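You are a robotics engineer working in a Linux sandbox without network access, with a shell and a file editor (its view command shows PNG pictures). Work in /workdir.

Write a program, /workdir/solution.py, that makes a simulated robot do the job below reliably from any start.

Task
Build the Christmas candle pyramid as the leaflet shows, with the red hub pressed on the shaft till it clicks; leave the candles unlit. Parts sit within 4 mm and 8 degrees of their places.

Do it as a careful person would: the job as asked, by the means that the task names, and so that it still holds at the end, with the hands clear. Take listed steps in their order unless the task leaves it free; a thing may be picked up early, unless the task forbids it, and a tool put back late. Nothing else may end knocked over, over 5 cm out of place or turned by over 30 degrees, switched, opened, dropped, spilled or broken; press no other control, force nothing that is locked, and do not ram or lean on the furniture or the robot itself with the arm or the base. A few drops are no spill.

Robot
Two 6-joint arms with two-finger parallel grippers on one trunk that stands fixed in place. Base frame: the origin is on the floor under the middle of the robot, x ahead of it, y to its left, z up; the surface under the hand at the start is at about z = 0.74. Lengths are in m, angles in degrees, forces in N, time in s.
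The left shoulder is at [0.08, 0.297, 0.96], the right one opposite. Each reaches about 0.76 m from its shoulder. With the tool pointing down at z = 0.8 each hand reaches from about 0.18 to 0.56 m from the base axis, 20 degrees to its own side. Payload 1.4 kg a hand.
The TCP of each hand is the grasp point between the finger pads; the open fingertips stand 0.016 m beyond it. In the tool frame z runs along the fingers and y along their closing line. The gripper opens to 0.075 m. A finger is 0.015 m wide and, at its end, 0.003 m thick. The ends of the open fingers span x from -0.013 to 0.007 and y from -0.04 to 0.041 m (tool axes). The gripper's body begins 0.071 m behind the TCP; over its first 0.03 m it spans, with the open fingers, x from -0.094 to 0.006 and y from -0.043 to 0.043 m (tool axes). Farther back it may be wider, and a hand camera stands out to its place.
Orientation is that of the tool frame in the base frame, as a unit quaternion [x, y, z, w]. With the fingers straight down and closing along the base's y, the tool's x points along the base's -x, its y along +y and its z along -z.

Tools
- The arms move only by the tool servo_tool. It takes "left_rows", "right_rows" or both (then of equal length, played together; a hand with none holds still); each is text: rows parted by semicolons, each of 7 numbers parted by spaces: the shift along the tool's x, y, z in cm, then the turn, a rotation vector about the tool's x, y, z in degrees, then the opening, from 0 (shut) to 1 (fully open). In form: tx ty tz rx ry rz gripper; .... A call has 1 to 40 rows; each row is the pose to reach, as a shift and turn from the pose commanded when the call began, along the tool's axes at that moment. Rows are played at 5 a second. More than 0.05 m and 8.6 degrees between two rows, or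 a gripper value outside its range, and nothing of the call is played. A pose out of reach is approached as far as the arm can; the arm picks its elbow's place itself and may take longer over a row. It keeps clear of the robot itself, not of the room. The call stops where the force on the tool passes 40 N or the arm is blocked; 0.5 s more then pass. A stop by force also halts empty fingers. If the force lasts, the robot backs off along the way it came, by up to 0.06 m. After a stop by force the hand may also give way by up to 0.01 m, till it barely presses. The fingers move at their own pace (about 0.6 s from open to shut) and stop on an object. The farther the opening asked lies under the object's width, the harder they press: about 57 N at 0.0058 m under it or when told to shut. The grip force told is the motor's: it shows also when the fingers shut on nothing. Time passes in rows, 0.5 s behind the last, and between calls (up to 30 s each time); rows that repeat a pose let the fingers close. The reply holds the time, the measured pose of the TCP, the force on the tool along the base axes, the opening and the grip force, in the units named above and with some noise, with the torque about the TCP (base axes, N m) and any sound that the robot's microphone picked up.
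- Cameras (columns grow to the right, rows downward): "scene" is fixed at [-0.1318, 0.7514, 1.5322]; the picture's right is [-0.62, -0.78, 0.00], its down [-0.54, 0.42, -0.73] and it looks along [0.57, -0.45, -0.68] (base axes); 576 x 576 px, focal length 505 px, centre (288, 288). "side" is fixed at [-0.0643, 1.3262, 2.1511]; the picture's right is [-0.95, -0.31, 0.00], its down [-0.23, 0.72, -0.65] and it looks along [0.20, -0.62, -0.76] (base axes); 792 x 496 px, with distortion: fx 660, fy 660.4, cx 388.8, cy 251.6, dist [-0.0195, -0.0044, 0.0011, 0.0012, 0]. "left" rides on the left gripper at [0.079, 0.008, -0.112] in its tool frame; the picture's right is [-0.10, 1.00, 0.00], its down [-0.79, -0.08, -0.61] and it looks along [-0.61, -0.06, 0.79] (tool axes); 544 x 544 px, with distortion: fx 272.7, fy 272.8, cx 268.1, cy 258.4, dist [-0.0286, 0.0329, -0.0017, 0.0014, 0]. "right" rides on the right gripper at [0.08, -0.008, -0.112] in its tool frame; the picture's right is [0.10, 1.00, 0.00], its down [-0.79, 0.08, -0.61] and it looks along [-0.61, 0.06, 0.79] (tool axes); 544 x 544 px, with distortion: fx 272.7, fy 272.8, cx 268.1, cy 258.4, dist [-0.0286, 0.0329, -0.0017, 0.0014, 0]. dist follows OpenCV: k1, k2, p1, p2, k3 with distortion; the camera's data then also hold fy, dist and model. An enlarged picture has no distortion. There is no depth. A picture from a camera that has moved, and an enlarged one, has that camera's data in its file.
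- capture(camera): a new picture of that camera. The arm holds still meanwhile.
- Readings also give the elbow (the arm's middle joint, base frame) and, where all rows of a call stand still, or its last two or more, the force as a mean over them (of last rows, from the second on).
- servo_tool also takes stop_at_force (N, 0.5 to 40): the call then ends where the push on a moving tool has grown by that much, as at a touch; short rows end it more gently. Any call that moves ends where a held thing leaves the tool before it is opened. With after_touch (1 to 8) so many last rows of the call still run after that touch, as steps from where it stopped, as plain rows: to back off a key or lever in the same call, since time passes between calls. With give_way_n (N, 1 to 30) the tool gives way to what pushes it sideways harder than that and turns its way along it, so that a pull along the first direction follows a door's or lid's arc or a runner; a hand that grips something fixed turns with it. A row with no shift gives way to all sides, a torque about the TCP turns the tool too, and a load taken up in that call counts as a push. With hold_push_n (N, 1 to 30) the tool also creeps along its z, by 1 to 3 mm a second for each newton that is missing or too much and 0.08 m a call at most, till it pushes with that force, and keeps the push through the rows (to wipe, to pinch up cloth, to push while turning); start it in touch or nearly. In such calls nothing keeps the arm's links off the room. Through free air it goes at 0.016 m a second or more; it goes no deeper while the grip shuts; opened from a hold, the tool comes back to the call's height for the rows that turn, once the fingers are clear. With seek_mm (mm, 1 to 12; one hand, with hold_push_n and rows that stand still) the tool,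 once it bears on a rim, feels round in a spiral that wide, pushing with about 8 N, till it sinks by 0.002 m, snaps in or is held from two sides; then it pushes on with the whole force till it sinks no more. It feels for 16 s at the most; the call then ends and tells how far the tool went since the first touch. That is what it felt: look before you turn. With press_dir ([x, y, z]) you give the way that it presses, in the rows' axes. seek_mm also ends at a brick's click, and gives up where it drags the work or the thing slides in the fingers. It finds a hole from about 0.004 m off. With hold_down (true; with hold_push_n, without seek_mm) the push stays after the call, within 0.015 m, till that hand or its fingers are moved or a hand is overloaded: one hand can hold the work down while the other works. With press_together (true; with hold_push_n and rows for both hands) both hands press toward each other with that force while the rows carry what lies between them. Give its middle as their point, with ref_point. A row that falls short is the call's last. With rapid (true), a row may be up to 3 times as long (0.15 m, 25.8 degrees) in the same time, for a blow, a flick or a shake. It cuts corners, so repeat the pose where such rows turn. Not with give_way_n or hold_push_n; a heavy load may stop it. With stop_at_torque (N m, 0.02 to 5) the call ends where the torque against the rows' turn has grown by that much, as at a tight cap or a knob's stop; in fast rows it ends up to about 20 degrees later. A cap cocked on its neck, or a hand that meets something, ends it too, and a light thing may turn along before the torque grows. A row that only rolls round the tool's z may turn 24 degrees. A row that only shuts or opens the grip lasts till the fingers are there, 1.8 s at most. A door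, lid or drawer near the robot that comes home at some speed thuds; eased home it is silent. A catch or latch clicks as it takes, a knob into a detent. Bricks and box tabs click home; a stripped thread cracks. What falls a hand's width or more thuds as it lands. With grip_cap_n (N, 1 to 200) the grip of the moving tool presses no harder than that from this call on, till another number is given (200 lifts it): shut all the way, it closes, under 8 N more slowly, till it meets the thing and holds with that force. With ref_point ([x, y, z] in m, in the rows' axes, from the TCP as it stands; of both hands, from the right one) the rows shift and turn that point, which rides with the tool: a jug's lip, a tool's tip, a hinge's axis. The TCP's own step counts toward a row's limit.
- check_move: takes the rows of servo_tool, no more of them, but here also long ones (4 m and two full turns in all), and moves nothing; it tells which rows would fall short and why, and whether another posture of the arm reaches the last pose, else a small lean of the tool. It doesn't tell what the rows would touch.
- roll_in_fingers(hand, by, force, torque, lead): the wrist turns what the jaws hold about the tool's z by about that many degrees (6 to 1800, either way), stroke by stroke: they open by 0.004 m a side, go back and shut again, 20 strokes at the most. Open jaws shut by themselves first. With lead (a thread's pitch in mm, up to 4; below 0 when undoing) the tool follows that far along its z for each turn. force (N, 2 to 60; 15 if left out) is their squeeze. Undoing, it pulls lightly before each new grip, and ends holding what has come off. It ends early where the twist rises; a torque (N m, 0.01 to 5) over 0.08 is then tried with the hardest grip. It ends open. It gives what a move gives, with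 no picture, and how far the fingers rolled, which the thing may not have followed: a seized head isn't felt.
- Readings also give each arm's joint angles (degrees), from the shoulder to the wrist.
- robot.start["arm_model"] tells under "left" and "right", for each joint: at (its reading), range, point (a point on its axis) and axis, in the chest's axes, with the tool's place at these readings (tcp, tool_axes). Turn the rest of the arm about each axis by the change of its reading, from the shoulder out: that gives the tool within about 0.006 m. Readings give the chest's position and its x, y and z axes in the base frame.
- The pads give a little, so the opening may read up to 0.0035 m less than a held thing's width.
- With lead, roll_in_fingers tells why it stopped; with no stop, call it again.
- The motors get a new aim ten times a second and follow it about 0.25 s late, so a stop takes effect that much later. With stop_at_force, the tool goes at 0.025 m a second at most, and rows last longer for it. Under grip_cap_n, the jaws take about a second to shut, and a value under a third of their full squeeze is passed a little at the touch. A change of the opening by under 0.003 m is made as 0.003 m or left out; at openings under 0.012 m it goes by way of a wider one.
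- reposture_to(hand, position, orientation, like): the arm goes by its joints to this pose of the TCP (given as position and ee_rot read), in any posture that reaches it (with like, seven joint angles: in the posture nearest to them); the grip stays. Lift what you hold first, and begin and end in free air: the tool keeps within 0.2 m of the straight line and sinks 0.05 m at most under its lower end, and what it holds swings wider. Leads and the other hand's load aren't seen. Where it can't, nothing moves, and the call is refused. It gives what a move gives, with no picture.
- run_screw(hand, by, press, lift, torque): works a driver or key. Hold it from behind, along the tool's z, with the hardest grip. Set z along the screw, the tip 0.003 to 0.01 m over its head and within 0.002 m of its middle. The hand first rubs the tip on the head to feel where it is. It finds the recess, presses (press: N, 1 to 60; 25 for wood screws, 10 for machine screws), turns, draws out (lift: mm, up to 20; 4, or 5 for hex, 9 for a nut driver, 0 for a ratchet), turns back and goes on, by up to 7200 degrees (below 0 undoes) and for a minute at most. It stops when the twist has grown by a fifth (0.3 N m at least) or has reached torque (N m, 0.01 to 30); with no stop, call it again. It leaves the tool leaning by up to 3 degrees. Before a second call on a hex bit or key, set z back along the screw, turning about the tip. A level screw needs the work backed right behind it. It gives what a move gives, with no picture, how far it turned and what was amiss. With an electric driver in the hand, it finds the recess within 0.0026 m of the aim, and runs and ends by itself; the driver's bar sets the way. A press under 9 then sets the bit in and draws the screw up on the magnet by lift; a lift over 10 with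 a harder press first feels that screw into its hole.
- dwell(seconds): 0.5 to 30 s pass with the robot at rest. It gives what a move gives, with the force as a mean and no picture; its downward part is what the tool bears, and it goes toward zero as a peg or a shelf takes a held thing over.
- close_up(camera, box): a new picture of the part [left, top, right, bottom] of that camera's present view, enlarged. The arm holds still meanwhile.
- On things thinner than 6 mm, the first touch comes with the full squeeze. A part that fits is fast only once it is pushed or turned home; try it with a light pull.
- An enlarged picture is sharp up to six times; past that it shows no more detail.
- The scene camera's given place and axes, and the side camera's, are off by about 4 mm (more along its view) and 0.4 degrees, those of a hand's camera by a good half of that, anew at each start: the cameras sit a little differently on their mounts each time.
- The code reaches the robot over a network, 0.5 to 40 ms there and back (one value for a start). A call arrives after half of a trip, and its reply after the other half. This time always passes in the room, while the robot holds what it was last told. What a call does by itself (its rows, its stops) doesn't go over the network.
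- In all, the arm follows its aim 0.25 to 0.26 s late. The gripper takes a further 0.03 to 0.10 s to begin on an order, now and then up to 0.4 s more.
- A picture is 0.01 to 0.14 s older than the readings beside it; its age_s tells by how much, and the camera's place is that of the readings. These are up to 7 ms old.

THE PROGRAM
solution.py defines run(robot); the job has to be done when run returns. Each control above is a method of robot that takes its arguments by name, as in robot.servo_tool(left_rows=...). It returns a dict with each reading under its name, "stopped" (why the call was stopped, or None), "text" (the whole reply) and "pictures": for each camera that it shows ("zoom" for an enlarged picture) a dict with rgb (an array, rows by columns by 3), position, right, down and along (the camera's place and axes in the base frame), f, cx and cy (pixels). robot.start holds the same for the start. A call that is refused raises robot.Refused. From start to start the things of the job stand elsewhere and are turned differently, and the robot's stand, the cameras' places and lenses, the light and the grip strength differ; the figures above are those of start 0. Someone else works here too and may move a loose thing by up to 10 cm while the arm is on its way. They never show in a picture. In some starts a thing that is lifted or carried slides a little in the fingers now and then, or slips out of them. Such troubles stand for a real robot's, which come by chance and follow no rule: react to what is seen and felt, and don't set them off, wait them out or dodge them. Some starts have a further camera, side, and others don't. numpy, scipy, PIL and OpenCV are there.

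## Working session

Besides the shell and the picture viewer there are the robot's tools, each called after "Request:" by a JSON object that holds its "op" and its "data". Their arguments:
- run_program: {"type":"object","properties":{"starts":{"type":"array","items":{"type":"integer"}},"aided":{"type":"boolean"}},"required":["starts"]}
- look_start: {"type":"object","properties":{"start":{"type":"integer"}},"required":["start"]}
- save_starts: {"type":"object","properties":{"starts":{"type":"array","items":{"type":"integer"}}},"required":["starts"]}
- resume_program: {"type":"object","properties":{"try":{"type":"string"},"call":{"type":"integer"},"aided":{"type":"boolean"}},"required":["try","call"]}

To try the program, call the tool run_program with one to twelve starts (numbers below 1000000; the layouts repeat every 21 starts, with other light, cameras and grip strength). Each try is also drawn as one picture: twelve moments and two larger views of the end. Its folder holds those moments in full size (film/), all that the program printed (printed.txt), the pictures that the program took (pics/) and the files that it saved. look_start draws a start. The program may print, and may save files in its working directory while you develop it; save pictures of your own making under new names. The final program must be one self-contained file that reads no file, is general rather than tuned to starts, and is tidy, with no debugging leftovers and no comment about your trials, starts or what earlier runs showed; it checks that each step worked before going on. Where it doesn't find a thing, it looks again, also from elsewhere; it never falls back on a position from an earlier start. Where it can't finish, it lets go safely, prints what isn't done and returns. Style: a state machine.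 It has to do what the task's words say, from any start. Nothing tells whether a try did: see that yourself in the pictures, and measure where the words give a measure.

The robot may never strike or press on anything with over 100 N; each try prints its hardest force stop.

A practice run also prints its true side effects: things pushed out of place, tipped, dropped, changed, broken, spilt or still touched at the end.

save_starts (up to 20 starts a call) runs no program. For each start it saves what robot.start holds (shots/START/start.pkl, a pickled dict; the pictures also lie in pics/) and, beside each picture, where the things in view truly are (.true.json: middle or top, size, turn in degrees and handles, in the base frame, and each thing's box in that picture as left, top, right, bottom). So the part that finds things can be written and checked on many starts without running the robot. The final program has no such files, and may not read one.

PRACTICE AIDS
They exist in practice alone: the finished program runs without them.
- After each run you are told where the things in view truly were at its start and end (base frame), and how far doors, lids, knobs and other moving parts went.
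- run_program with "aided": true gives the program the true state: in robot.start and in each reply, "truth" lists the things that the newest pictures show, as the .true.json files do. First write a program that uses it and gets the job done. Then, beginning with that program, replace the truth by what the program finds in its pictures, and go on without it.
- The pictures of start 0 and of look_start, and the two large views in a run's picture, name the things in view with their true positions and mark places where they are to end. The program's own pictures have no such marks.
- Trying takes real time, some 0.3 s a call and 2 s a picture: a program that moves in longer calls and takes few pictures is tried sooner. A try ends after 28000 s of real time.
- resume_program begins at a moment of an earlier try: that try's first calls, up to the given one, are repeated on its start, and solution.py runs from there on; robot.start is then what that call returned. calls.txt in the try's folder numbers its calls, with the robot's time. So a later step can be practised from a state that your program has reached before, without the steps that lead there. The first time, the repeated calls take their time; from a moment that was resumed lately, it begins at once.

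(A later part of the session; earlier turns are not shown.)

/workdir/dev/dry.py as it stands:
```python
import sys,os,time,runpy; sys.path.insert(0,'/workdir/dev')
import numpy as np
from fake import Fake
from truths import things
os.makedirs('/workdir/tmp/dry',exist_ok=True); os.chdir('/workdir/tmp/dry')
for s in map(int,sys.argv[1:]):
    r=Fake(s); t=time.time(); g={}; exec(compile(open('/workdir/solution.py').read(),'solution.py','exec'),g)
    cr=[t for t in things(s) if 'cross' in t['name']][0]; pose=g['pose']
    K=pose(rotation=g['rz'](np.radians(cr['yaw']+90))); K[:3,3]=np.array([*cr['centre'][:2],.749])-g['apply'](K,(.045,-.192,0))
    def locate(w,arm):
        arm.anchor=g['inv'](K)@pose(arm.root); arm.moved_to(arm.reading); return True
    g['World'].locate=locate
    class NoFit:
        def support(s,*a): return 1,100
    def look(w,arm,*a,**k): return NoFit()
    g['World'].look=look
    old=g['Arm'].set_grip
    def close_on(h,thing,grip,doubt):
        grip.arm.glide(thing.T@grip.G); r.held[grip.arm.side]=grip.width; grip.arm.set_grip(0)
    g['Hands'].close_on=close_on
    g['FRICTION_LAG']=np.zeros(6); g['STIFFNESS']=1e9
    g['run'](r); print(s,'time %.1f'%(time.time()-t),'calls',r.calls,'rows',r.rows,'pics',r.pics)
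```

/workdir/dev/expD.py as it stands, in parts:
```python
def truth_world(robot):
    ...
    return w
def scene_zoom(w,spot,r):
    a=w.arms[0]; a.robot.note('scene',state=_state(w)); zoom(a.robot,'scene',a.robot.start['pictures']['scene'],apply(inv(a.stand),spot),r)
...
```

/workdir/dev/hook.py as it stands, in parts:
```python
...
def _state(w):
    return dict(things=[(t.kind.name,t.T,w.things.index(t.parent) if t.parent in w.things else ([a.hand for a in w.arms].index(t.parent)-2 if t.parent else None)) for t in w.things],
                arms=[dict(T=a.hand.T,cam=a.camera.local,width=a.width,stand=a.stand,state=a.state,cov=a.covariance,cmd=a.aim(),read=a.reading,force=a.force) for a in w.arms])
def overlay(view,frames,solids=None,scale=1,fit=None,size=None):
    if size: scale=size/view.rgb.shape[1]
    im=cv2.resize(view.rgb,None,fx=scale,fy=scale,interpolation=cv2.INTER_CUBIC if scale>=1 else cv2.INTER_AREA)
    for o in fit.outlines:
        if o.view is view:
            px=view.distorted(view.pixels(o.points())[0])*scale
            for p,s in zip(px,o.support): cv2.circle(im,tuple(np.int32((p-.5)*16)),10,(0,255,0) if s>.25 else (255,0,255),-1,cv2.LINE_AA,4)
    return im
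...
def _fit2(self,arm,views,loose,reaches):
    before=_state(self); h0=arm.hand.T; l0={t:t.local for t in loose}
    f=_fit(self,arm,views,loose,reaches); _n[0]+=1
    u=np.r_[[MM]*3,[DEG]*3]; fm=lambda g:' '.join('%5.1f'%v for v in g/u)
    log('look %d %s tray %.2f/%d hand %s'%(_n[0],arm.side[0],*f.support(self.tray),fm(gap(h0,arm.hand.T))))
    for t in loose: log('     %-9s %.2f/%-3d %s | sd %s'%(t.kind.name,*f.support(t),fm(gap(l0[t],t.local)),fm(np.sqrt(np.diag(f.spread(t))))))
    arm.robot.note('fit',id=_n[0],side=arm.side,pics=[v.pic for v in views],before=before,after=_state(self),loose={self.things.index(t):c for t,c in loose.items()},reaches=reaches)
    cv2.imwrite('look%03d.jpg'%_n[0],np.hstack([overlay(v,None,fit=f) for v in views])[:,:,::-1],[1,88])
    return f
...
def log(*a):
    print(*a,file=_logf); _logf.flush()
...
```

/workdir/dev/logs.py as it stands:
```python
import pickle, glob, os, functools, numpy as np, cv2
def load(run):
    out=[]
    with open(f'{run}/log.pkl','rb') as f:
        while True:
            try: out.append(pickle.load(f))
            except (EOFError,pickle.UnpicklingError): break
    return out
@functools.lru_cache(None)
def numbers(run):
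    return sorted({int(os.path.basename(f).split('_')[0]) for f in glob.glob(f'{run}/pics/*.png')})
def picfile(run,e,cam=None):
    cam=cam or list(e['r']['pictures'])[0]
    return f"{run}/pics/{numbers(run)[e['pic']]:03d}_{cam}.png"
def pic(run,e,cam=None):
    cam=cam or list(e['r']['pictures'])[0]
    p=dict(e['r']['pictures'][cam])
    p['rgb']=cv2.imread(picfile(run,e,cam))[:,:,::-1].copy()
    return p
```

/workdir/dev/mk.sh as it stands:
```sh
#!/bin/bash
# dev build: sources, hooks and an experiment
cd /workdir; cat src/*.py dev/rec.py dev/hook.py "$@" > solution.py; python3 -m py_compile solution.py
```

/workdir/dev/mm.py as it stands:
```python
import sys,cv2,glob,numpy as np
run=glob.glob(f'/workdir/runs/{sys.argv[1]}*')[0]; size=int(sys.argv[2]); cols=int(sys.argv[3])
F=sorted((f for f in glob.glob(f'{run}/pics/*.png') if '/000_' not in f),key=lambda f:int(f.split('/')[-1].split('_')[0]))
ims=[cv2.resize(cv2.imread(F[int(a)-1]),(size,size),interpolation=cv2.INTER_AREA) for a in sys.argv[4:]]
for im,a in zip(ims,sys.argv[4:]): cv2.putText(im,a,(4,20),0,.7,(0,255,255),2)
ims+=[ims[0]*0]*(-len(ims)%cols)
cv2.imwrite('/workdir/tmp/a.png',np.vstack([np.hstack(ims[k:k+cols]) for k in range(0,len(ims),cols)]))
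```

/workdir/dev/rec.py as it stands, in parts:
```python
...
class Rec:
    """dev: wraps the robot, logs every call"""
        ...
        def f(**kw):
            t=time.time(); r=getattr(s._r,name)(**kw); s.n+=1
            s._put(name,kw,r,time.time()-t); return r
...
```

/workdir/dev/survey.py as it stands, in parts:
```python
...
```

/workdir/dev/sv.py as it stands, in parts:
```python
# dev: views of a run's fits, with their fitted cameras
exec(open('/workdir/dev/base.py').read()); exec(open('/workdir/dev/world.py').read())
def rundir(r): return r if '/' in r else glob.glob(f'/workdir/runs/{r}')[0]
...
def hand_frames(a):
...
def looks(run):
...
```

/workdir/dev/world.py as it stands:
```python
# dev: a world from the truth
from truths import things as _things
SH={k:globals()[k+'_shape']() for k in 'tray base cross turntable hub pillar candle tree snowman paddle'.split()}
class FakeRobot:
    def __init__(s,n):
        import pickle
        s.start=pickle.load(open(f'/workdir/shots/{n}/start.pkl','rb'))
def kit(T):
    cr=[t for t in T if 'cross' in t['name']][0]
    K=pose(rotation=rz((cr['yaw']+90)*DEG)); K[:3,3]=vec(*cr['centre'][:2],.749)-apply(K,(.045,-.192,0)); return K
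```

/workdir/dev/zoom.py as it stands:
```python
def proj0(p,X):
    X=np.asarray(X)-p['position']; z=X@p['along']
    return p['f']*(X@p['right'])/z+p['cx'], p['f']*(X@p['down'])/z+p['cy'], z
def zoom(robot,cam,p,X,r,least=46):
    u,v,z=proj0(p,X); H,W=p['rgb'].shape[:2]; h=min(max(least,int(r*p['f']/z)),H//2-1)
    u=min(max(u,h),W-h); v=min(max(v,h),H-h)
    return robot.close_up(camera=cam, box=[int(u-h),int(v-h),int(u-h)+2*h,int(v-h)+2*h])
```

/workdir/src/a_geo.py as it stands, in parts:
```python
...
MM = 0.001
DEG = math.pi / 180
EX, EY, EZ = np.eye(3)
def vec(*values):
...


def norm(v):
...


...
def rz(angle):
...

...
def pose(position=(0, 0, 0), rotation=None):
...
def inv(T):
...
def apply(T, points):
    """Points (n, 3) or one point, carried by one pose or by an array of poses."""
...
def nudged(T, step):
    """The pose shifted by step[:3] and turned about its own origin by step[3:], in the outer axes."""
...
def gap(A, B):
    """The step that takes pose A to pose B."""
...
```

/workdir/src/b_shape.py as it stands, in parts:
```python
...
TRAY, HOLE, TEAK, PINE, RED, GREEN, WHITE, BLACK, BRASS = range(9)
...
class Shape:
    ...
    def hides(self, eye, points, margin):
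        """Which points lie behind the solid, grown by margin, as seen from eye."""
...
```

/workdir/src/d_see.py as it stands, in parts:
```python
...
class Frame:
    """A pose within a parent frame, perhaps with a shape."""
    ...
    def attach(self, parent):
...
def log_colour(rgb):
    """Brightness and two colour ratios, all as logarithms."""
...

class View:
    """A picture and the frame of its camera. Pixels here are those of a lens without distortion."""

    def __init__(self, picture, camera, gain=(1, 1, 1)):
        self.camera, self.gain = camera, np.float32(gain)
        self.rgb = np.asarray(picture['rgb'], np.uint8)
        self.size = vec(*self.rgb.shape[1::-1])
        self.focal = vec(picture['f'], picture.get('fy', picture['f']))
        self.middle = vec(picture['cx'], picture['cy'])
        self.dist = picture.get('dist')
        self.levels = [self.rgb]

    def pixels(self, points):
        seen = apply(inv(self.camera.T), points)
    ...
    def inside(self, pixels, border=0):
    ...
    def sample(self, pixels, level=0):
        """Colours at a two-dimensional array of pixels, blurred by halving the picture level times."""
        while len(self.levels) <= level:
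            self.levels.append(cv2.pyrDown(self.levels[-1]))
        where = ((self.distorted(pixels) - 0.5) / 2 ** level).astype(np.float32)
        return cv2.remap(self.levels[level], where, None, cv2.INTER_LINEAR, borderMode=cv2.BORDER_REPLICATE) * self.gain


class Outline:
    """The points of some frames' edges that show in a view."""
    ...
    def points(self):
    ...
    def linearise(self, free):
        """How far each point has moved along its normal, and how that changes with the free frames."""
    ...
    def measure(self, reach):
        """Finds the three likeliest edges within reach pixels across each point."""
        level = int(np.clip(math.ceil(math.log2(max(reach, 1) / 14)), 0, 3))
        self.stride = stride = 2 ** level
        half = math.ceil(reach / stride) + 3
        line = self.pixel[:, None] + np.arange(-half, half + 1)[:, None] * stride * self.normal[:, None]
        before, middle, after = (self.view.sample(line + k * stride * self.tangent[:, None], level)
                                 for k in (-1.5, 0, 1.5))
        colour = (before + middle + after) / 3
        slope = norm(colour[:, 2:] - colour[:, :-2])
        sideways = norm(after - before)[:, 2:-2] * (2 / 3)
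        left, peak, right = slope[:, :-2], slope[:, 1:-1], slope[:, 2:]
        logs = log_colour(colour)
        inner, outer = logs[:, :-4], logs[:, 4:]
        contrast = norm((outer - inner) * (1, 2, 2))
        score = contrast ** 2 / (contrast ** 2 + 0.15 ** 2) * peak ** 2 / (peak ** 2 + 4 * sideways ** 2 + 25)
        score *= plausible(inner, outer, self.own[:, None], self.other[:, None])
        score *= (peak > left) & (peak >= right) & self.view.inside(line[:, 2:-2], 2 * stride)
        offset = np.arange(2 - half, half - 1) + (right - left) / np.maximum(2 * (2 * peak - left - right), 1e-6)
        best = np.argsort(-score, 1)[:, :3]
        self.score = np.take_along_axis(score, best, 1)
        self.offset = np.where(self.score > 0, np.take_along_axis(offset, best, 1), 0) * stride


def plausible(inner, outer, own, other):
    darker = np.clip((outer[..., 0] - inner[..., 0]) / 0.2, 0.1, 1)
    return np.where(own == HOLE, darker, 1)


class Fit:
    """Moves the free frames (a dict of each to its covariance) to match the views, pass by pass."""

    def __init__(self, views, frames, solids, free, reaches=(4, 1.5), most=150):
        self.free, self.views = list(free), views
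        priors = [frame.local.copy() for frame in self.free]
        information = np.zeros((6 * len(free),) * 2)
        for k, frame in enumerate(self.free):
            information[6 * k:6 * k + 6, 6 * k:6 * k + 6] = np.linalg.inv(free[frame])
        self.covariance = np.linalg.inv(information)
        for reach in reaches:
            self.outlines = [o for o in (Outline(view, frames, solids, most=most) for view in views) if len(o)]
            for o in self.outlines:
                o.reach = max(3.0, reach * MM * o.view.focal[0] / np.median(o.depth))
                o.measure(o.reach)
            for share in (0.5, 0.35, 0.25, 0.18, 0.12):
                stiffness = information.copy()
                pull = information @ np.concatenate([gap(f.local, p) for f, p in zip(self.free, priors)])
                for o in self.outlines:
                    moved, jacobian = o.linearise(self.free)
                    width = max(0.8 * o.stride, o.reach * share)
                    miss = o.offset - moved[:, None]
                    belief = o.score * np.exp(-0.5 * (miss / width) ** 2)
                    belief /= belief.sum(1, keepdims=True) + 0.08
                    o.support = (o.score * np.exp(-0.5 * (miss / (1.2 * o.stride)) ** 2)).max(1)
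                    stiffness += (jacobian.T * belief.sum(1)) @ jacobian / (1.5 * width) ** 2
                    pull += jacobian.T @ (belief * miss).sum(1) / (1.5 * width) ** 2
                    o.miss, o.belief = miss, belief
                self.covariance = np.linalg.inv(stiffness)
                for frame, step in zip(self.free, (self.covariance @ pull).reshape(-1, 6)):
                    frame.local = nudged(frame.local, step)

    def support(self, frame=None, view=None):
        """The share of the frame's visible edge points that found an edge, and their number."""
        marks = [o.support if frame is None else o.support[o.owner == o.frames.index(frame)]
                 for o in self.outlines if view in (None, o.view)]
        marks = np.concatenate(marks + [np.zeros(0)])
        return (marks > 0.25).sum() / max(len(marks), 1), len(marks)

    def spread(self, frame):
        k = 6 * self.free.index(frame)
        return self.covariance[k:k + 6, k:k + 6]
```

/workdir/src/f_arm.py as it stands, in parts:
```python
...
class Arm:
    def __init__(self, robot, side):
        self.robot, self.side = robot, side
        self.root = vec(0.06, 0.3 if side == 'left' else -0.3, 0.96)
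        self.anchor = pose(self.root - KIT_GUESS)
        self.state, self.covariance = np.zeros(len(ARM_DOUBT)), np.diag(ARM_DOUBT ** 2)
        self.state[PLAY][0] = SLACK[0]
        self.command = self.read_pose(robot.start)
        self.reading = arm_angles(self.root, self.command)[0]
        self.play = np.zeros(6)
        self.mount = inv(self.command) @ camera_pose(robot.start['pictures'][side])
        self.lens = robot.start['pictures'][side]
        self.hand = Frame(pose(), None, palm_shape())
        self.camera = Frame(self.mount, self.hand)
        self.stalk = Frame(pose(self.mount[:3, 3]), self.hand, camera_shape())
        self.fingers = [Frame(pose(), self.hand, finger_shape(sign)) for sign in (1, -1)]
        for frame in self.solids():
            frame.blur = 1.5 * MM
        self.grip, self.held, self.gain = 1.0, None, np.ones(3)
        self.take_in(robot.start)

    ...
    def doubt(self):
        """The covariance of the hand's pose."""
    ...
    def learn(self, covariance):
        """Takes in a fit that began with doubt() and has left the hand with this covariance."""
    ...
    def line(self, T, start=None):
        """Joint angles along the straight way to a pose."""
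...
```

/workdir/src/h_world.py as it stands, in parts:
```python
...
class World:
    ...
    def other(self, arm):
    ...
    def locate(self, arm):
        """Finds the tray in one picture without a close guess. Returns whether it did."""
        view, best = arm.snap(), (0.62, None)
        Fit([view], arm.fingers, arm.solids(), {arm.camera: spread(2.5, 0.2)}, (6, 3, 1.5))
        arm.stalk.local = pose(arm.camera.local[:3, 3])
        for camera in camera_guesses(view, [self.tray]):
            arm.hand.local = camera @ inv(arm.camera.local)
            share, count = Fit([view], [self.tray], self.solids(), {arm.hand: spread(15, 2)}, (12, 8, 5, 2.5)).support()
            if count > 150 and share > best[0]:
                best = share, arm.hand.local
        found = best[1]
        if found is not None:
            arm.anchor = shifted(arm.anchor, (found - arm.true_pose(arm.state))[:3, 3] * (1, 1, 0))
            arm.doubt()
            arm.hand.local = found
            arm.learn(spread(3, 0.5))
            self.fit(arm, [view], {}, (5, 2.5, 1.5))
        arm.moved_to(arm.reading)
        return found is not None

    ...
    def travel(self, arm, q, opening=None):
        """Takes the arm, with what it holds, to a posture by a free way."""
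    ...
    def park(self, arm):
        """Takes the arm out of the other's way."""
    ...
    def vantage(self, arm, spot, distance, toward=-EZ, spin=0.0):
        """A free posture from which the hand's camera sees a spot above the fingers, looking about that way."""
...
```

```bash
cd /workdir; export OMP_NUM_THREADS=1 OPENBLAS_NUM_THREADS=1; cat >> dev/sv.py <<'E'
def shapes(): return {k:globals()[k+'_shape']() for k in 'tray base cross turntable hub pillar candle tree snowman paddle'.split()}
def nominal(s,SH):
    "things whose poses the truth gives simply"
    T=_things(s%21); K=kit(T); cr=[t for t in T if 'cross' in t['name']][0]; out=[]
    def add(k,P): f=Frame(P,None,SH[k]); f.name=k; out.append(f)
    b=[t for t in T if 'base' in t['name']][0]
    add('base',pose(apply(inv(K),b['centre'])*(1,1,0),rz((b['yaw']-cr['yaw'])*DEG))); add('cross',pose((.045,-.192,0))); add('turntable',pose((.045,-.319,.001))); add('hub',pose((-.075,-.343,0),rz(30*DEG)))
    for i in range(4): add('pillar',pose((-.088,-.138-.046*i,.002)))
    for i in range(4): add('candle',pose((-.162,-.055-.048*i,.002)))
    for t in T:
        c=apply(inv(K),t['centre'])
        if 'paddle' in t['name'] and t['tilt']==0 and abs(t['yaw']-cr['yaw'])<2: add('paddle',pose((c[0]-.0526,c[1],.007)))
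        if 'tree' in t['name'] and t['tilt']==0: add('tree',pose(c-(0,0,.0335)))
        if 'snow' in t['name'] and t['tilt']==0: add('snowman',pose(c-(0,0,.0295)))
    return out
E
cat > dev/c1.py <<'E'
exec(open('/workdir/dev/sv.py').read())
tray=Frame(pose(),None,SH['tray']); data=collections.defaultdict(list)
for s in (0,1,7,10,11,13,15,16,19,20):
    Ls=looks(f'017_start{s}'); F=nominal(s,SH); line={'left':[],'right':[]}
    for l in Ls:
        v=l.views[-1]; P=SH['tray'].skin; P=P[np.abs(P[:,2])<1e-4][::7]; px=v.pixels(P)[0]; ok=v.inside(px,5)
        for so in l.solids: ok[ok]=~so.shape.hides(apply(inv(so.T),v.camera.T[:3,3]),apply(inv(so.T),P[ok]),.002)
        c=log_colour(v.sample(px[ok][None])[0]); c=c[(np.abs(c[:,1]+.03)<.15)&(np.abs(c[:,2])<.15)]
        line[l.side].append([np.percentile(c[:,0],70),*np.median(c[:,1:],0)])
    print(s,{k:(np.round(np.median(v,0),2),np.round(np.std(v,0),2)) for k,v in line.items()})
    for l in Ls:
        m=np.median(line[l.side],0)
        v=l.views[-1]; o=Outline(v,[tray]+F,[tray]+F+l.solids); o.measure(4)
        good=(o.score[:,0]>.4)&(np.abs(o.offset[:,0])<3)
        for sign,stuff in((-1,o.own),(1,o.other)):
            c=log_colour(v.sample((o.pixel+o.normal*(o.offset[:,:1]+sign*2))[None])[0])-m
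            for i in np.flatnonzero(good&(stuff>=0)): data[getattr(o.frames[o.owner[i]],'name','tray'),int(stuff[i])].append(c[i])
N='TRAY HOLE TEAK PINE RED GREEN WHITE BLACK BRASS'.split()
for k,v in sorted(data.items(),key=lambda kv:kv[0][1]):
    v=np.array(v); print('%-10s%-6s'%(k[0],N[k[1]]),len(v),*np.percentile(v,(5,25,50,75,95),axis=0).T)
pickle.dump(dict(data),open('/workdir/tmp/col.pkl','wb'))
E
python3 dev/c1.py
```

```text
0 {'left': (array([ 4.74, -0.07,  0.  ], dtype=float32), array([0.17, 0.01, 0.  ], dtype=float32)), 'right': (array([ 4.82, -0.03,  0.02], dtype=float32), array([0.18, 0.  , 0.  ], dtype=float32))}
1 {'left': (array([ 4.97, -0.03,  0.01], dtype=float32), array([0.08, 0.01, 0.  ], dtype=float32)), 'right': (array([ 5.11, -0.03,  0.02], dtype=float32), array([0.08, 0.  , 0.  ], dtype=float32))}
7 {'left': (array([ 4.96, -0.05,  0.01], dtype=float32), array([0.1, 0. , 0. ], dtype=float32)), 'right': (array([ 5.14, -0.04, -0.03], dtype=float32), array([0.08, 0.  , 0.  ], dtype=float32))}
10 {'left': (array([ 4.97, -0.03,  0.03], dtype=float32), array([0.08, 0.  , 0.  ], dtype=float32)), 'right': (array([ 4.99, -0.02,  0.02], dtype=float32), array([0.06, 0.  , 0.  ], dtype=float32))}
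11 {'left': (array([ 4.95, -0.01, -0.03], dtype=float32), array([0.11, 0.01, 0.  ], dtype=float32)), 'right': (array([ 5.04, -0.04,  0.01], dtype=float32), array([0.06, 0.  , 0.  ], dtype=float32))}
13 {'left': (array([ 4.94, -0.04,  0.  ], dtype=float32), array([0.09, 0.  , 0.  ], dtype=float32)), 'right': (array([ 5.15, -0.03,  0.02], dtype=float32), array([0.07, 0.  , 0.  ], dtype=float32))}
15 {'left': (array([ 4.98, -0.01,  0.02], dtype=float32), array([0.1 , 0.01, 0.  ], dtype=float32)), 'right': (array([ 3.95, -0.02,  0.14], dtype=float32), array([0.4 , 0.01, 0.01], dtype=float32))}
16 {'left': (array([ 5.1 , -0.03,  0.01], dtype=float32), array([0.06, 0.01, 0.  ], dtype=float32)), 'right': (array([ 5.04, -0.06,  0.01], dtype=float32), array([0.09, 0.  , 0.  ], dtype=float32))}
19 {'left': (array([ 5.  , -0.05,  0.  ], dtype=float32), array([0.09, 0.  , 0.  ], dtype=float32)), 'right': (array([ 5.07, -0.03,  0.  ], dtype=float32), array([0.09, 0.  , 0.  ], dtype=float32))}
20 {'left': (array([ 5.05, -0.02,  0.02], dtype=float32), array([0.09, 0.  , 0.  ], dtype=float32)), 'right': (array([ 5.03, -0.02,  0.03], dtype=float32), array([0.08, 0.  , 0.  ], dtype=float32))}
tray      TRAY   45065 [-1.88 -1.28 -0.48 -0.16  0.11] [-0.1  -0.04 -0.02  0.    0.23] [-0.07 -0.03 -0.01  0.01  0.26]
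tray      HOLE   1860 [-2.86 -2.63 -2.32 -1.8  -1.01] [-0.19 -0.1  -0.05  0.03  0.36] [-0.13 -0.06 -0.01  0.03  0.42]
base      HOLE   3067 [-2.62 -2.4  -2.2  -1.77 -0.68] [0.38 0.71 0.86 0.98 1.17] [-0.01  0.22  0.4   0.62  0.88]
cross     HOLE   733 [-2.59 -2.33 -2.   -1.61 -0.93] [0.27 0.73 0.86 0.98 1.27] [0.03 0.2  0.38 0.54 0.8 ]
turntable HOLE   215 [-1.72 -1.37 -0.95 -0.29  0.2 ] [0.03 0.05 0.06 0.09 0.16] [0.04 0.06 0.09 0.14 0.28]
hub       HOLE   433 [-2.76 -2.44 -1.62 -1.31 -0.83] [0.64 0.95 1.31 1.55 1.87] [-0.14 -0.14 -0.02  0.    0.1 ]
base      TEAK   19157 [-1.6  -1.09 -0.29 -0.1   0.15] [0.27 0.39 0.47 0.54 0.66] [0.14 0.21 0.3  0.37 0.45]
cross     TEAK   7045 [-1.74 -1.11 -0.43 -0.25  0.03] [0.21 0.46 0.53 0.6  0.71] [0.09 0.29 0.35 0.39 0.48]
turntable PINE   977 [-0.55 -0.24  0.02  0.19  0.83] [0.12 0.15 0.18 0.24 0.31] [0.18 0.22 0.27 0.3  0.36]
pillar    PINE   9651 [-1.29 -0.85 -0.64 -0.35  0.32] [0.24 0.34 0.38 0.41 0.47] [0.29 0.39 0.44 0.48 0.55]
paddle    PINE   9879 [-0.96 -0.28 -0.02  0.09  0.19] [0.19 0.23 0.27 0.34 0.41] [0.28 0.34 0.39 0.44 0.51]
tree      PINE   58 [-2.25 -1.88 -1.46 -1.3  -0.59] [-0.64 -0.5  -0.37 -0.14  0.09] [0.04 0.41 0.51 0.57 0.78]
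snowman   PINE   17 [-1.32 -0.83 -0.67 -0.3  -0.01] [0.01 0.03 0.03 0.06 0.27] [0.01 0.03 0.04 0.05 0.35]
hub       RED    1394 [-1.69 -0.92 -0.64  0.11  0.52] [0.06 1.02 1.16 1.28 1.55] [-0.04  0.    0.02  0.05  0.11]
candle    RED    4283 [-1.48 -1.2  -1.   -0.74 -0.19] [0.69 1.06 1.29 1.43 1.56] [-0.08 -0.04 -0.01  0.02  0.07]
tree      GREEN  3696 [-1.7  -1.35 -1.13 -0.92 -0.69] [-0.75 -0.65 -0.58 -0.5  -0.38] [0.43 0.5  0.55 0.6  0.67]
turntable WHITE  3000 [-0.41 -0.06  0.23  0.33  1.22] [0.03 0.04 0.05 0.06 0.1 ] [0.02 0.03 0.04 0.05 0.08]
snowman   WHITE  872 [-0.92 -0.11  0.12  0.27  0.41] [0.03 0.04 0.05 0.06 0.12] [0.01 0.02 0.03 0.05 0.09]
snowman   BLACK  1044 [-1.88 -1.35 -0.99 -0.69 -0.45] [0.03 0.05 0.06 0.08 0.14] [0.   0.02 0.04 0.06 0.11]
base      BRASS  5718 [-0.56 -0.27 -0.03  0.3   0.62] [0.03 0.14 0.23 0.3  0.39] [0.01 0.51 0.7  0.77 0.86]
```

```bash
cd /workdir; python3 - <<'E'
import sys; sys.path.insert(0,'dev')
from logs import *
seen={}
for run in sorted(glob.glob('runs/01[2-7]*')):
    try: L=load(run)
    except Exception as e: continue
    for e in L:
        if e['name']!='note':
            for t in e['r'].get('truth',[]) or []:
                seen.setdefault(t['name'],(run,e['n'],t))
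for k,v in seen.items(): print(v[0],v[1],{a:b for a,b in v[2].items() if a!='box'})
E
python3 dev/mm.py 017_start15 400 4 1 5 16 18 20 22 24 7
```

```text
runs/012_start6 0 {'name': 'eight-sided pyramid base', 'centre': [0.57, 0.16, 0.758], 'size': [0.206, 0.206, 0.018], 'yaw': -90.0, 'tilt': 0, 'foot_top_z': [0.749, 0.767]}
runs/012_start6 0 {'name': 'white turntable', 'centre': [0.615, -0.159, 0.84], 'size': [0.112, 0.112, 0.18], 'yaw': -90.0, 'tilt': 0, 'foot_top_z': [0.75, 0.93]}
runs/012_start6 0 {'name': 'wooden snowman', 'centre': [0.338, 0.232, 0.769], 'size': [0.028, 0.028, 0.059], 'yaw': -125.0, 'tilt': 0, 'foot_top_z': [0.74, 0.799]}
runs/012_start6 0 {'name': 'wooden fir tree', 'centre': [0.369, 0.319, 0.782], 'size': [0.03, 0.03, 0.067], 'yaw': -43.0, 'tilt': 0, 'foot_top_z': [0.749, 0.816]}
runs/012_start6 0 {'name': 'turned pillar', 'centre': [0.482, 0.022, 0.819], 'size': [0.016, 0.016, 0.137], 'yaw': -90.0, 'tilt': 0, 'foot_top_z': [0.751, 0.888]}
runs/012_start6 0 {'name': 'top cross', 'centre': [0.615, -0.032, 0.761], 'size': [0.128, 0.128, 0.024], 'yaw': -90.0, 'tilt': 0, 'foot_top_z': [0.749, 0.773]}
runs/012_start6 0 {'name': 'fan paddle', 'centre': [0.482, 0.48, 0.771], 'size': [0.038, 0.116, 0.03], 'yaw': -90.0, 'tilt': 0, 'foot_top_z': [0.756, 0.786]}
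runs/015_start6 33 {'name': 'small red candle', 'centre': [0.408, 0.105, 0.786], 'size': [0.014, 0.014, 0.074], 'yaw': -90.0, 'tilt': 0, 'foot_top_z': [0.749, 0.823]}
```

View /workdir/tmp/a.png

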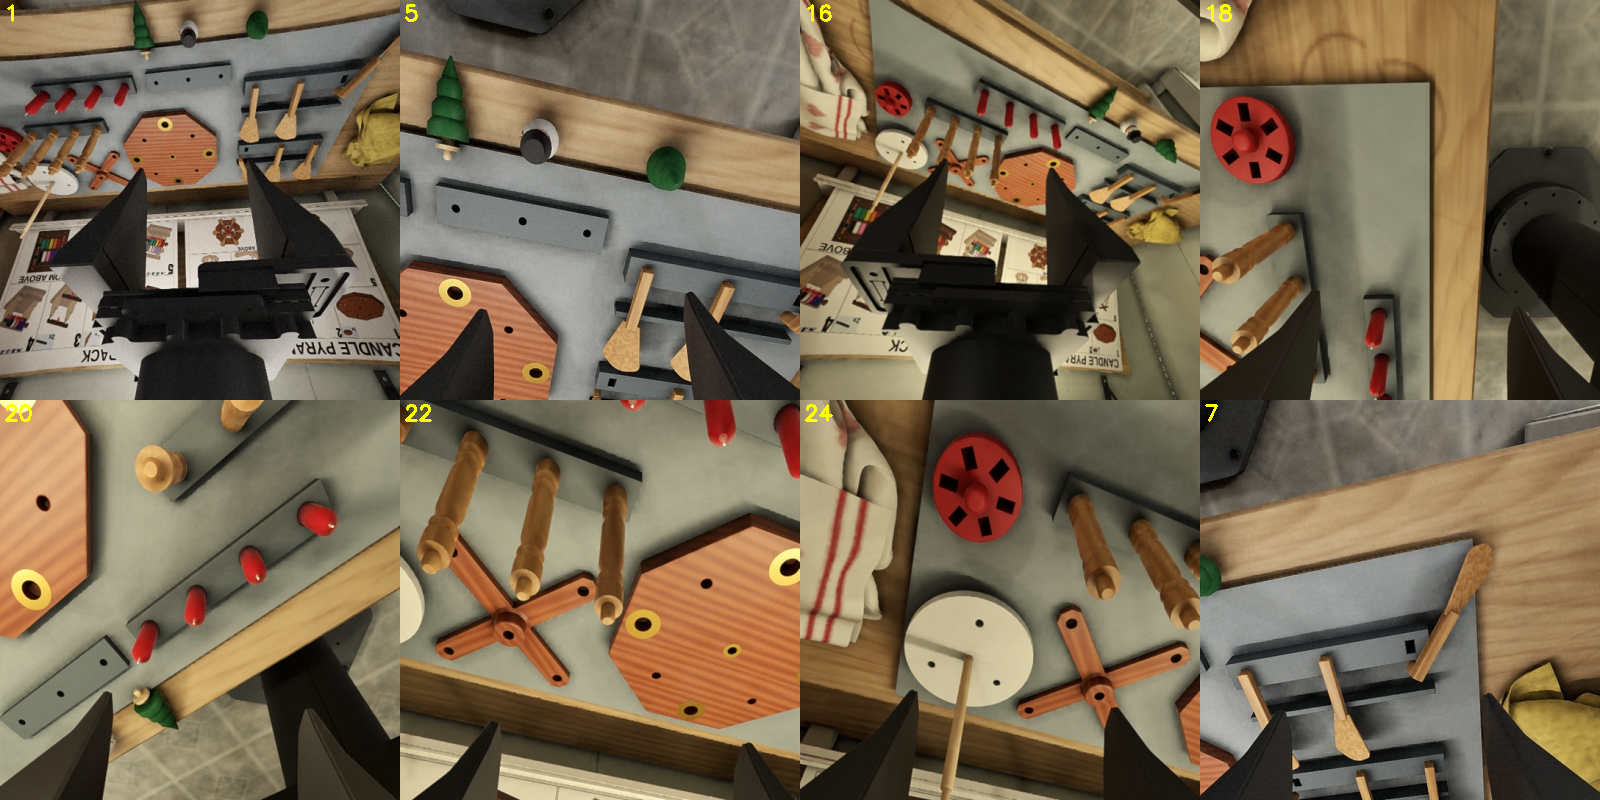

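```bash
cd /workdir; python3 - <<'E'
s=open('src/d_see.py').read()
a=s.index('def plausible(inner'); 
s=s[:a]+'''class Fit:
    """Moves the free frames (a dict of each to its covariance) to match the views, pass by pass.
    Each pass looks for edges within its reach, in millimetres."""

    def __init__(self, views, frames, solids, free, reaches=(4, 1.5), most=150):
        self.free, self.rng = list(free), np.random.default_rng(0)
        priors = [frame.local.copy() for frame in self.free]
        self.information = np.zeros((6 * len(free),) * 2)
        for k, frame in enumerate(self.free):
            self.information[6 * k:6 * k + 6, 6 * k:6 * k + 6] = np.linalg.inv(free[frame])
        self.covariance = np.linalg.inv(self.information)
        for reach in reaches:
            self.outlines = [o for o in (Outline(view, frames, solids, most=most) for view in views) if len(o)]
            if not self.outlines:
                break
            for o in self.outlines:
                o.measure(max(3.0, reach * MM * o.view.focal[0] / np.median(o.depth)))
            self.gather(frames)
            for shares in ((0.5, 0.35, 0.25, 0.18), (0.12, 0.12)):
                moved, jacobian = (np.concatenate(c) for c in zip(*(o.linearise(self.free) for o in self.outlines)))
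                wish = np.concatenate([gap(frame.local, prior) for frame, prior in zip(self.free, priors)])
                miss, step = self.offset - moved[:, None], np.zeros(len(wish))
                if reach > 2 and len(shares) > 2:
                    for k in range(0, len(wish), 6):
                        step[k:k + 6] = self.explore(jacobian[:, k:k + 6], miss - (jacobian @ step)[:, None],
                                                     self.information[k:k + 6, k:k + 6], wish[k:k + 6])
                    shares = shares[2:]
                steps, stiffness = self.descend(step[None], slice(None), jacobian, miss, self.information, wish, shares)
                self.covariance = np.linalg.inv(stiffness[0])
                for frame, step in zip(self.free, steps.reshape(-1, 6)):
                    frame.local = nudged(frame.local, step)
            miss = (miss - (jacobian @ steps[0])[:, None]) / np.maximum(1.2 * self.stride, 0.25 * self.scale)[:, None]
            self.marks = (self.score * np.exp(-0.5 * miss ** 2)).max(1)
        self.frames = frames

    def gather(self, frames):
        """Pools the outlines' measurements. The errors of a shape don't average out over its points."""
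        self.offset, self.score, self.owner = (np.concatenate([getattr(o, name) for o in self.outlines])
                                               for name in ('offset', 'score', 'owner'))
        self.reach, self.stride = (np.concatenate([np.full(len(o), getattr(o, name)) for o in self.outlines])
                                   for name in ('reach', 'stride'))
        self.scale = np.concatenate([o.view.focal[0] * MM / o.depth for o in self.outlines])
        worth = np.array([40 if frame.shape.radius > 0.1 else 20 for frame in frames])
        self.crowd = np.maximum(np.bincount(self.owner, minlength=len(frames)) / worth, 1)[self.owner]

    def likelihood(self, rows, miss, share):
        width = np.maximum(0.8 * self.stride[rows], self.reach[rows] * share)
        return self.score[rows] * np.exp(-0.5 * (miss / width[:, None]) ** 2), width

    def descend(self, steps, rows, jacobian, miss, information, wish, shares):
        """Improves several steps at once, trusting the edges within ever smaller shares of the reach."""
        for share in shares:
            belief, width = self.likelihood(rows, miss - (steps @ jacobian.T)[..., None], share)
            noise = (1.5 * width) ** 2 + (0.3 * self.scale[rows]) ** 2 * self.crowd[rows]
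            belief /= (belief.sum(-1, keepdims=True) + 0.08) * noise[:, None]
            stiffness = information + (jacobian.T * belief.sum(-1)[:, None]) @ jacobian
            pull = information @ wish + (belief * miss).sum(-1) @ jacobian
            steps = np.linalg.solve(stiffness, pull[..., None])[..., 0]
        return steps, stiffness

    def explore(self, jacobian, miss, information, wish, count=40):
        """The best step for one frame, among those that begin with a few edges drawn by lot."""
        rows = np.flatnonzero(jacobian.any(1) & (self.score[:, 0] > 0.15))
        if len(rows) < 8:
            return np.zeros(6)
        rows = rows[::1 + len(rows) // 300]
        jacobian, miss, score = jacobian[rows], miss[rows], self.score[rows]
        point, which = np.divmod(self.rng.choice(score.size, (count, 5), p=score.ravel() / score.sum()), 3)
        slopes = jacobian[point] / self.stride[rows][point, None] / 2
        pull = information @ wish + np.einsum('hpd,hp->hd', slopes, miss[point, which] / self.stride[rows][point] / 2)
        steps = np.linalg.solve(information + np.swapaxes(slopes, 1, 2) @ slopes, pull[..., None])[..., 0]
        steps[0] = self.descend(np.zeros((1, 6)), rows, jacobian, miss, information, wish, (0.5, 0.35))[0]
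        steps = self.descend(steps, rows, jacobian, miss, information, wish, (0.25, 0.18, 0.12))[0]
        belief = self.likelihood(rows, miss - (steps @ jacobian.T)[..., None], 0.1)[0].sum(-1)
        strain = np.einsum('hi,ij,hj->h', steps - wish, information, steps - wish)
        return steps[(np.log(belief + 0.08).sum(1) * min(1, 80 / len(rows)) - 6 * np.log1p(strain / 12)).argmax()]

    def support(self, frame=None):
        """The share of the frame's visible edge points that found an edge, and their number."""
        if not self.outlines:
            return 0.0, 0
        marks = self.marks if frame is None else self.marks[self.owner == self.frames.index(frame)]
        return (marks > 0.25).sum() / max(len(marks), 1), len(marks)

    def spread(self, frame):
        k = 6 * self.free.index(frame)
        return self.covariance[k:k + 6, k:k + 6]
'''
s=s.replace('''        self.stride = stride = 2 ** level
''','''        self.reach, self.stride = reach, 2 ** level
        stride = self.stride
''')
s=s.replace('''        score *= plausible(inner, outer, self.own[:, None], self.other[:, None])
''','''        own, other = self.own[:, None], self.other[:, None]
        score *= np.where(own == HOLE, np.clip((outer[..., 0] - inner[..., 0]) / 0.2, 0.1, 1), 1)
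        if self.view.gain is not None:
            beyond = resemblance(outer, np.where(other < 0, own, other))
            score *= resemblance(inner, own) * np.where(other >= 0, beyond, 1 - 0.35 * beyond * (own != TRAY))
''')
s=s.replace('''class View:
    """A picture and the frame of its camera. Pixels here are those of a lens without distortion."""

    def __init__(self, picture, camera, gain=(1, 1, 1)):
        self.camera, self.gain = camera, np.float32(gain)
''','''GREY = 140
COLOUR_RANGES = np.float32([
    [(1.0, -0.14, -0.12), (5.5, 0.08, 0.08)],    # TRAY
    [(1.0, -1.0, -1.0), (4.8, 2.0, 2.0)],        # HOLE
    [(2.6, 0.3, 0.15), (5.6, 0.9, 0.55)],        # TEAK
    [(3.2, 0.12, 0.2), (5.8, 0.55, 0.62)],       # PINE
    [(2.8, 0.7, -0.15), (5.4, 2.2, 0.15)],       # RED
    [(2.6, -1.1, 0.28), (4.8, -0.28, 0.85)],     # GREEN
    [(4.1, 0.0, -0.02), (6.0, 0.14, 0.12)],      # WHITE
    [(1.0, -0.1, -0.1), (4.4, 0.2, 0.15)],       # BLACK
    [(4.0, 0.0, 0.0), (6.0, 0.45, 0.95)]])       # BRASS


def resemblance(logs, stuff):
    """How well balanced colours suit a stuff, from 0 to 1."""
    ranges = COLOUR_RANGES[stuff]
    excess = np.maximum(np.maximum(ranges[..., 0, :] - logs, logs - ranges[..., 1, :]), 0) / np.float32((0.35, 0.09, 0.09))
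    return 1 / (1 + (excess ** 2).sum(-1))


class View:
    """A picture and the frame of its camera. Pixels here are those of a lens without distortion.
    The gain, once it is known, makes the tray a neutral GREY."""

    def __init__(self, picture, camera, gain=None):
        self.camera, self.gain = camera, gain
''')
s=s.replace('''        return cv2.remap(self.levels[level], where, None, cv2.INTER_LINEAR, borderMode=cv2.BORDER_REPLICATE) * self.gain
''','''        colours = cv2.remap(self.levels[level], where, None, cv2.INTER_LINEAR, borderMode=cv2.BORDER_REPLICATE)
        return np.float32(colours) if self.gain is None else colours * self.gain

    def balance(self, tray):
        """Sets the gain from the brighter of the greyish pixels on the tray's top."""
        self.gain = None
        pixels = self.pixels(apply(tray.T, tray.shape.skin[np.abs(tray.shape.skin[:, 2]) < 0.1 * MM]))[0]
        colours = self.sample(pixels[self.inside(pixels, 5)][None])[0]
        logs = log_colour(colours)
        self.gain = GREY / np.median(colours[(norm(logs[:, 1:]) < 0.3) & (logs[:, 0] > np.percentile(logs[:, 0], 40))], 0)
        return self.gain
''')
open('src/d_see.py','w').write(s)
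s=open('src/f_arm.py').read()
s=s.replace("self.grip, self.held, self.gain = 1.0, None, np.ones(3)","self.grip, self.held, self.gain = 1.0, None, None")
open('src/f_arm.py','w').write(s)
s=open('src/h_world.py').read()
s=s.replace("""            arm.learn(spread(3, 0.5))
""","""            arm.learn(spread(3, 0.5))
            arm.gain = view.balance(self.tray)
""")
open('src/h_world.py','w').write(s)
for f in ('dev/hook.py','dev/base.py'):
    s=open(f).read()
    s=s.replace("for o in fit.outlines:\n","for o,sup in zip(fit.outlines,np.split(getattr(fit,'marks',np.zeros(0)),np.cumsum([len(o) for o in fit.outlines])[:-1])):\n").replace('zip(px,o.support)','zip(px,sup)')
    open(f,'w').write(s)
s=open('dev/sv.py').read()
s=s.replace("    return out\ndef shapes","""    gain={}
    for l in out:
        if l.side not in gain: gain[l.side]=l.views[0].balance(Frame(pose(),None,SH['tray']))
        for v in l.views: v.gain=gain[l.side]
    return out
def shapes""")
s+='''
def refit(l,SH,show=None,scale=1,reaches=None):
    "repeats a logged fit with the present code"
    k=l.k; st=k['before']; A=[hand_frames(a) for a in st['arms']]; hand,cam,_=A[l.side=='right']; F=[]
    for n,T,p in st['things']: f=Frame(T,None,SH.get(n)); f.name=n; F.append(f)
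    for f,(n,T,p) in zip(F,st['things']):
        if p is not None: f.attach(F[p] if p>=0 else A[p+2][0])
    tray=Frame(pose(),None,SH['tray']); loose={F[i]:c for i,c in k['loose'].items()}
    for v in l.views: v.camera=cam
    l0={f:f.local for f in [hand]+list(loose)}; t=time.time()
    fit=Fit(l.views,[tray]+list(loose),[tray]+[f for f in F if f.shape]+A[0][2]+A[1][2],{hand:k.get('doubt',spread(2*scale,.3*scale)),**loose},reaches or k['reaches'])
    u=np.r_[[MM]*3,[DEG]*3]; fm=lambda g:' '.join('%5.1f'%v for v in g/u)
    print('look %d tray %.2f/%d hand %s  %.2fs'%(l.id,*fit.support(tray),fm(gap(l0[hand],hand.T)),time.time()-t))
    for f in loose: print('     %-9s %.2f/%-3d %s | sd %s'%(f.name,*fit.support(f),fm(gap(l0[f],f.local)),fm(np.sqrt(np.diag(fit.spread(f))))))
    if show is not None: show+=[overlay(v,None,fit=fit,size=500) for v in l.views]
    l.F=F; l.hand=hand; l.fit=fit; return fit
'''
open('dev/sv.py','w').write(s)
s=open('dev/hook.py').read()
s=s.replace("before=_state(self);","before=_state(self); dbt=arm.doubt();").replace("reaches=reaches)","reaches=reaches,doubt=dbt)")
open('dev/hook.py','w').write(s)
E
cat > dev/c2.py <<'E'
exec(open('/workdir/dev/sv.py').read())
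for l in looks('016_start6'):
    if l.id in (2,3,9,13,14,15,16,17,18,19,27,28,29,30,31): refit(l,SH)
E
export OMP_NUM_THREADS=1 OPENBLAS_NUM_THREADS=1; python3 dev/c2.py
```

```text
look 2 tray 0.68/854 hand   2.0   1.8  -3.3   0.0   0.1   0.4  0.06s
look 3 tray 0.59/745 hand   2.7   2.5  -1.1   0.0  -0.0  -0.1  0.05s
look 9 tray 0.57/750 hand   2.6  -2.4  -0.3  -0.9  -0.7  -0.3  0.05s
look 13 tray 0.96/92 hand  -2.7   1.6  -3.3   0.5   0.3  -0.2  0.07s
     turntable 0.92/432   2.5  -0.3   0.0  -0.3  -0.2  -0.3 | sd   1.5   0.3   0.7   0.2   0.3   1.0
look 14 tray 0.91/58 hand  -1.6   0.9  -0.7   0.2  -0.1  -0.0  0.03s
     turntable 0.56/383   0.6  -0.3   0.1  -0.4   1.1  -0.1 | sd   1.0   0.5   0.6   0.2   0.4   1.3
look 15 tray 0.98/44 hand  -0.9   0.0  -2.0  -0.1   0.1   0.0  0.04s
     turntable 0.47/323  -0.8   0.6  -2.5   0.2   0.4   0.8 | sd   0.2   0.2   1.1   1.4   0.4   0.8
look 16 tray 0.64/135 hand  -1.4  -0.3  -1.1  -0.1   0.1   0.2  0.03s
     turntable 0.45/164   0.1   0.3   0.8   0.2  -0.3   0.6 | sd   0.2   0.2   0.9   1.6   0.4   1.0
look 17 tray 0.00/0 hand   0.4  -0.2  -0.1   0.2  -0.4  -0.0  0.06s
     turntable 0.81/530   0.0   0.8  -0.8   0.1   5.1  -0.3 | sd   1.7   1.8   1.7   0.2   0.3   0.3
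look 18 tray 0.78/235 hand  -1.2  -0.5   0.7   0.1  -0.0   0.1  0.08s
     turntable 0.95/370  -2.2  -0.2   0.4  -1.4   0.6  -1.0 | sd   0.1   0.2   0.6   1.0   0.2   0.5
     base      0.95/77    0.1   0.3   0.1   0.0   0.0  -0.2 | sd   0.5   0.6   0.2   0.1   0.2   0.3
look 19 tray 0.82/226 hand   0.4  -2.4   1.1   0.1  -0.2  -0.2  0.04s
     turntable 0.97/368   0.4   0.0  -0.8   0.1   0.6   0.1 | sd   0.1   0.2   0.5   0.5   0.2   0.3
     base      0.88/89    0.1  -0.0   0.0   0.0  -0.0   0.0 | sd   0.3   0.4   0.1   0.1   0.1   0.2
look 27 tray 0.81/183 hand  -1.1   1.0   0.2  -0.0  -0.1   0.1  0.04s
     turntable 0.95/369   0.0  -0.0  -0.3   0.0   0.1   0.0 | sd   0.1   0.2   0.5   0.5   0.2   0.3
     base      0.94/84   -0.1  -0.1  -0.0   0.0  -0.0  -0.0 | sd   0.3   0.4   0.1   0.1   0.1   0.2
look 28 tray 0.88/179 hand  -1.5  -0.3   3.9   0.5  -0.4   0.1  0.04s
     turntable 0.87/372   1.2   0.1  -3.2   0.1   2.2   0.2 | sd   0.1   0.2   0.6   0.6   0.2   0.3
     base      0.71/319   0.4  -0.0   0.0  -0.1   0.1  -0.1 | sd   0.4   0.4   0.1   0.1   0.1   0.2
look 29 tray 0.87/228 hand  -2.2  -2.0  -0.8  -0.0  -0.1  -0.1  0.07s
     turntable 0.89/421  -1.1  -1.6  -2.3   0.4  -0.5  -0.0 | sd   0.5   0.5   0.2   0.2   0.2   0.0
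     base      0.85/349   0.9  -0.2   0.0  -0.1   0.1  -0.1 | sd   0.4   0.5   0.2   0.1   0.1   0.2
look 30 tray 0.72/288 hand  -0.3  -1.3   1.5  -0.1   0.1   0.4  0.07s
     snowman   0.89/190  -0.9  -1.1  -3.8  -0.1   0.1  -0.0 | sd   0.4   0.4   1.4   0.4   0.5   0.0
look 31 tray 0.68/287 hand  -0.4   0.6  -0.6  -0.3  -0.3  -0.2  0.03s
     snowman   0.88/184   0.4   0.9  -0.0   1.0   0.5   0.0 | sd   0.4   0.4   0.9   0.4   0.4   0.0
```

```bash
cd /workdir; python3 - <<'E'
s=open('dev/expD.py').read()
a=s.index('def scene_zoom')
open('dev/tw.py','w').write(s[:a].replace(".048*i,.002)",".048*i,0)"))
open('dev/expD.py','w').write(s[a:])
E
cat > dev/expF.py <<'E'
def run(robot):
    robot=Rec(robot); w=truth_world(robot); L,R=w.arms; T=robot.start['truth']
    cr=[t for t in T if 'cross' in t['name']][0]
    Kp=pose(rotation=rz((cr['yaw']+90)*DEG)); Kp[:3,3]=vec(*cr['centre'][:2],.749)-apply(Kp,(.045,-.192,0))
    def see(a,c,dirs,r,d=.17):
        for tw in dirs:
            try: w.travel(a,w.vantage(a,c,d,vec(*tw)))
            except Blocked as e: log('no',e); continue
            w.look(a,{},[(p,r) for p in ([c] if r<.05 else [c-EZ*.035,c+EZ*.035]) for r in [min(r,.045) if r!=.0499 else .065]],(6,3,1.5))
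    see(R,vec(-.088,-.276,.07),[(1,0,-.2),(.6,.6,-.3)],.07,.2)
    see(R,vec(-.162,-.199,.04),[(1,.3,-.3)],.045)
    see(R,vec(-.075,-.343,.02),[(1,-.2,-.4),(0,0,-1)],.04)
    see(R,vec(.045,-.319,.02),[(1,-.4,-.4)],.0499,.2)
    see(R,vec(.045,-.319,.165),[(1,0,-.2)],.03)
    w.park(R)
    for t in T:
        c=apply(inv(Kp),t['centre'])
        if 'tree' in t['name'] or 'snow' in t['name']:
            if t['tilt']: see(L,c,[(0,0,-1),(.6,0,-1)],.042)
            else: see(L,c,[(.3,-1,-.4),(.4,1,-.4)] if 'snow' in t['name'] else [(.3,-1,-.3)],.042)
    for t in [t for t in T if 'paddle' in t['name'] and t['tilt']][:2]:
        see(L,apply(inv(Kp),t['centre']),[(0,0,-1),(.7,-.7,-.6),(.7,.7,-.6)],.0499)
E
export OMP_NUM_THREADS=1 OPENBLAS_NUM_THREADS=1; dev/mk.sh dev/zoom.py dev/survey.py dev/tw.py dev/expF.py; python3 dev/dry.py 10 20 2>&1 | tail -12; grep -c '^no' tmp/dry/dev.txt
```

```text
Traceback (most recent call last):
  File "/workdir/dev/dry.py", line 22, in <module>
    g['run'](r); print(s,'time %.1f'%(time.time()-t),'calls',r.calls,'rows',r.rows,'pics',r.pics)
    ~~~~~~~~^^^
  File "solution.py", line 1763, in run
    see(R,vec(-.088,-.276,.07),[(1,0,-.2),(.6,.6,-.3)],.07,.2)
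    ~~~^^^^^^^^^^^^^^^^^^^^^^^^^^^^^^^^^^^^^^^^^^^^^^^^^^^^^^^
  File "solution.py", line 1762, in see
    w.look(a,{},[(p,r) for p in ([c] if r<.05 else [c-EZ*.035,c+EZ*.035]) for r in [min(r,.045) if r!=.0499 else .065]],(6,3,1.5))
                                                                                                   ^
UnboundLocalError: cannot access local variable 'r' where it is not associated with a value
0
```

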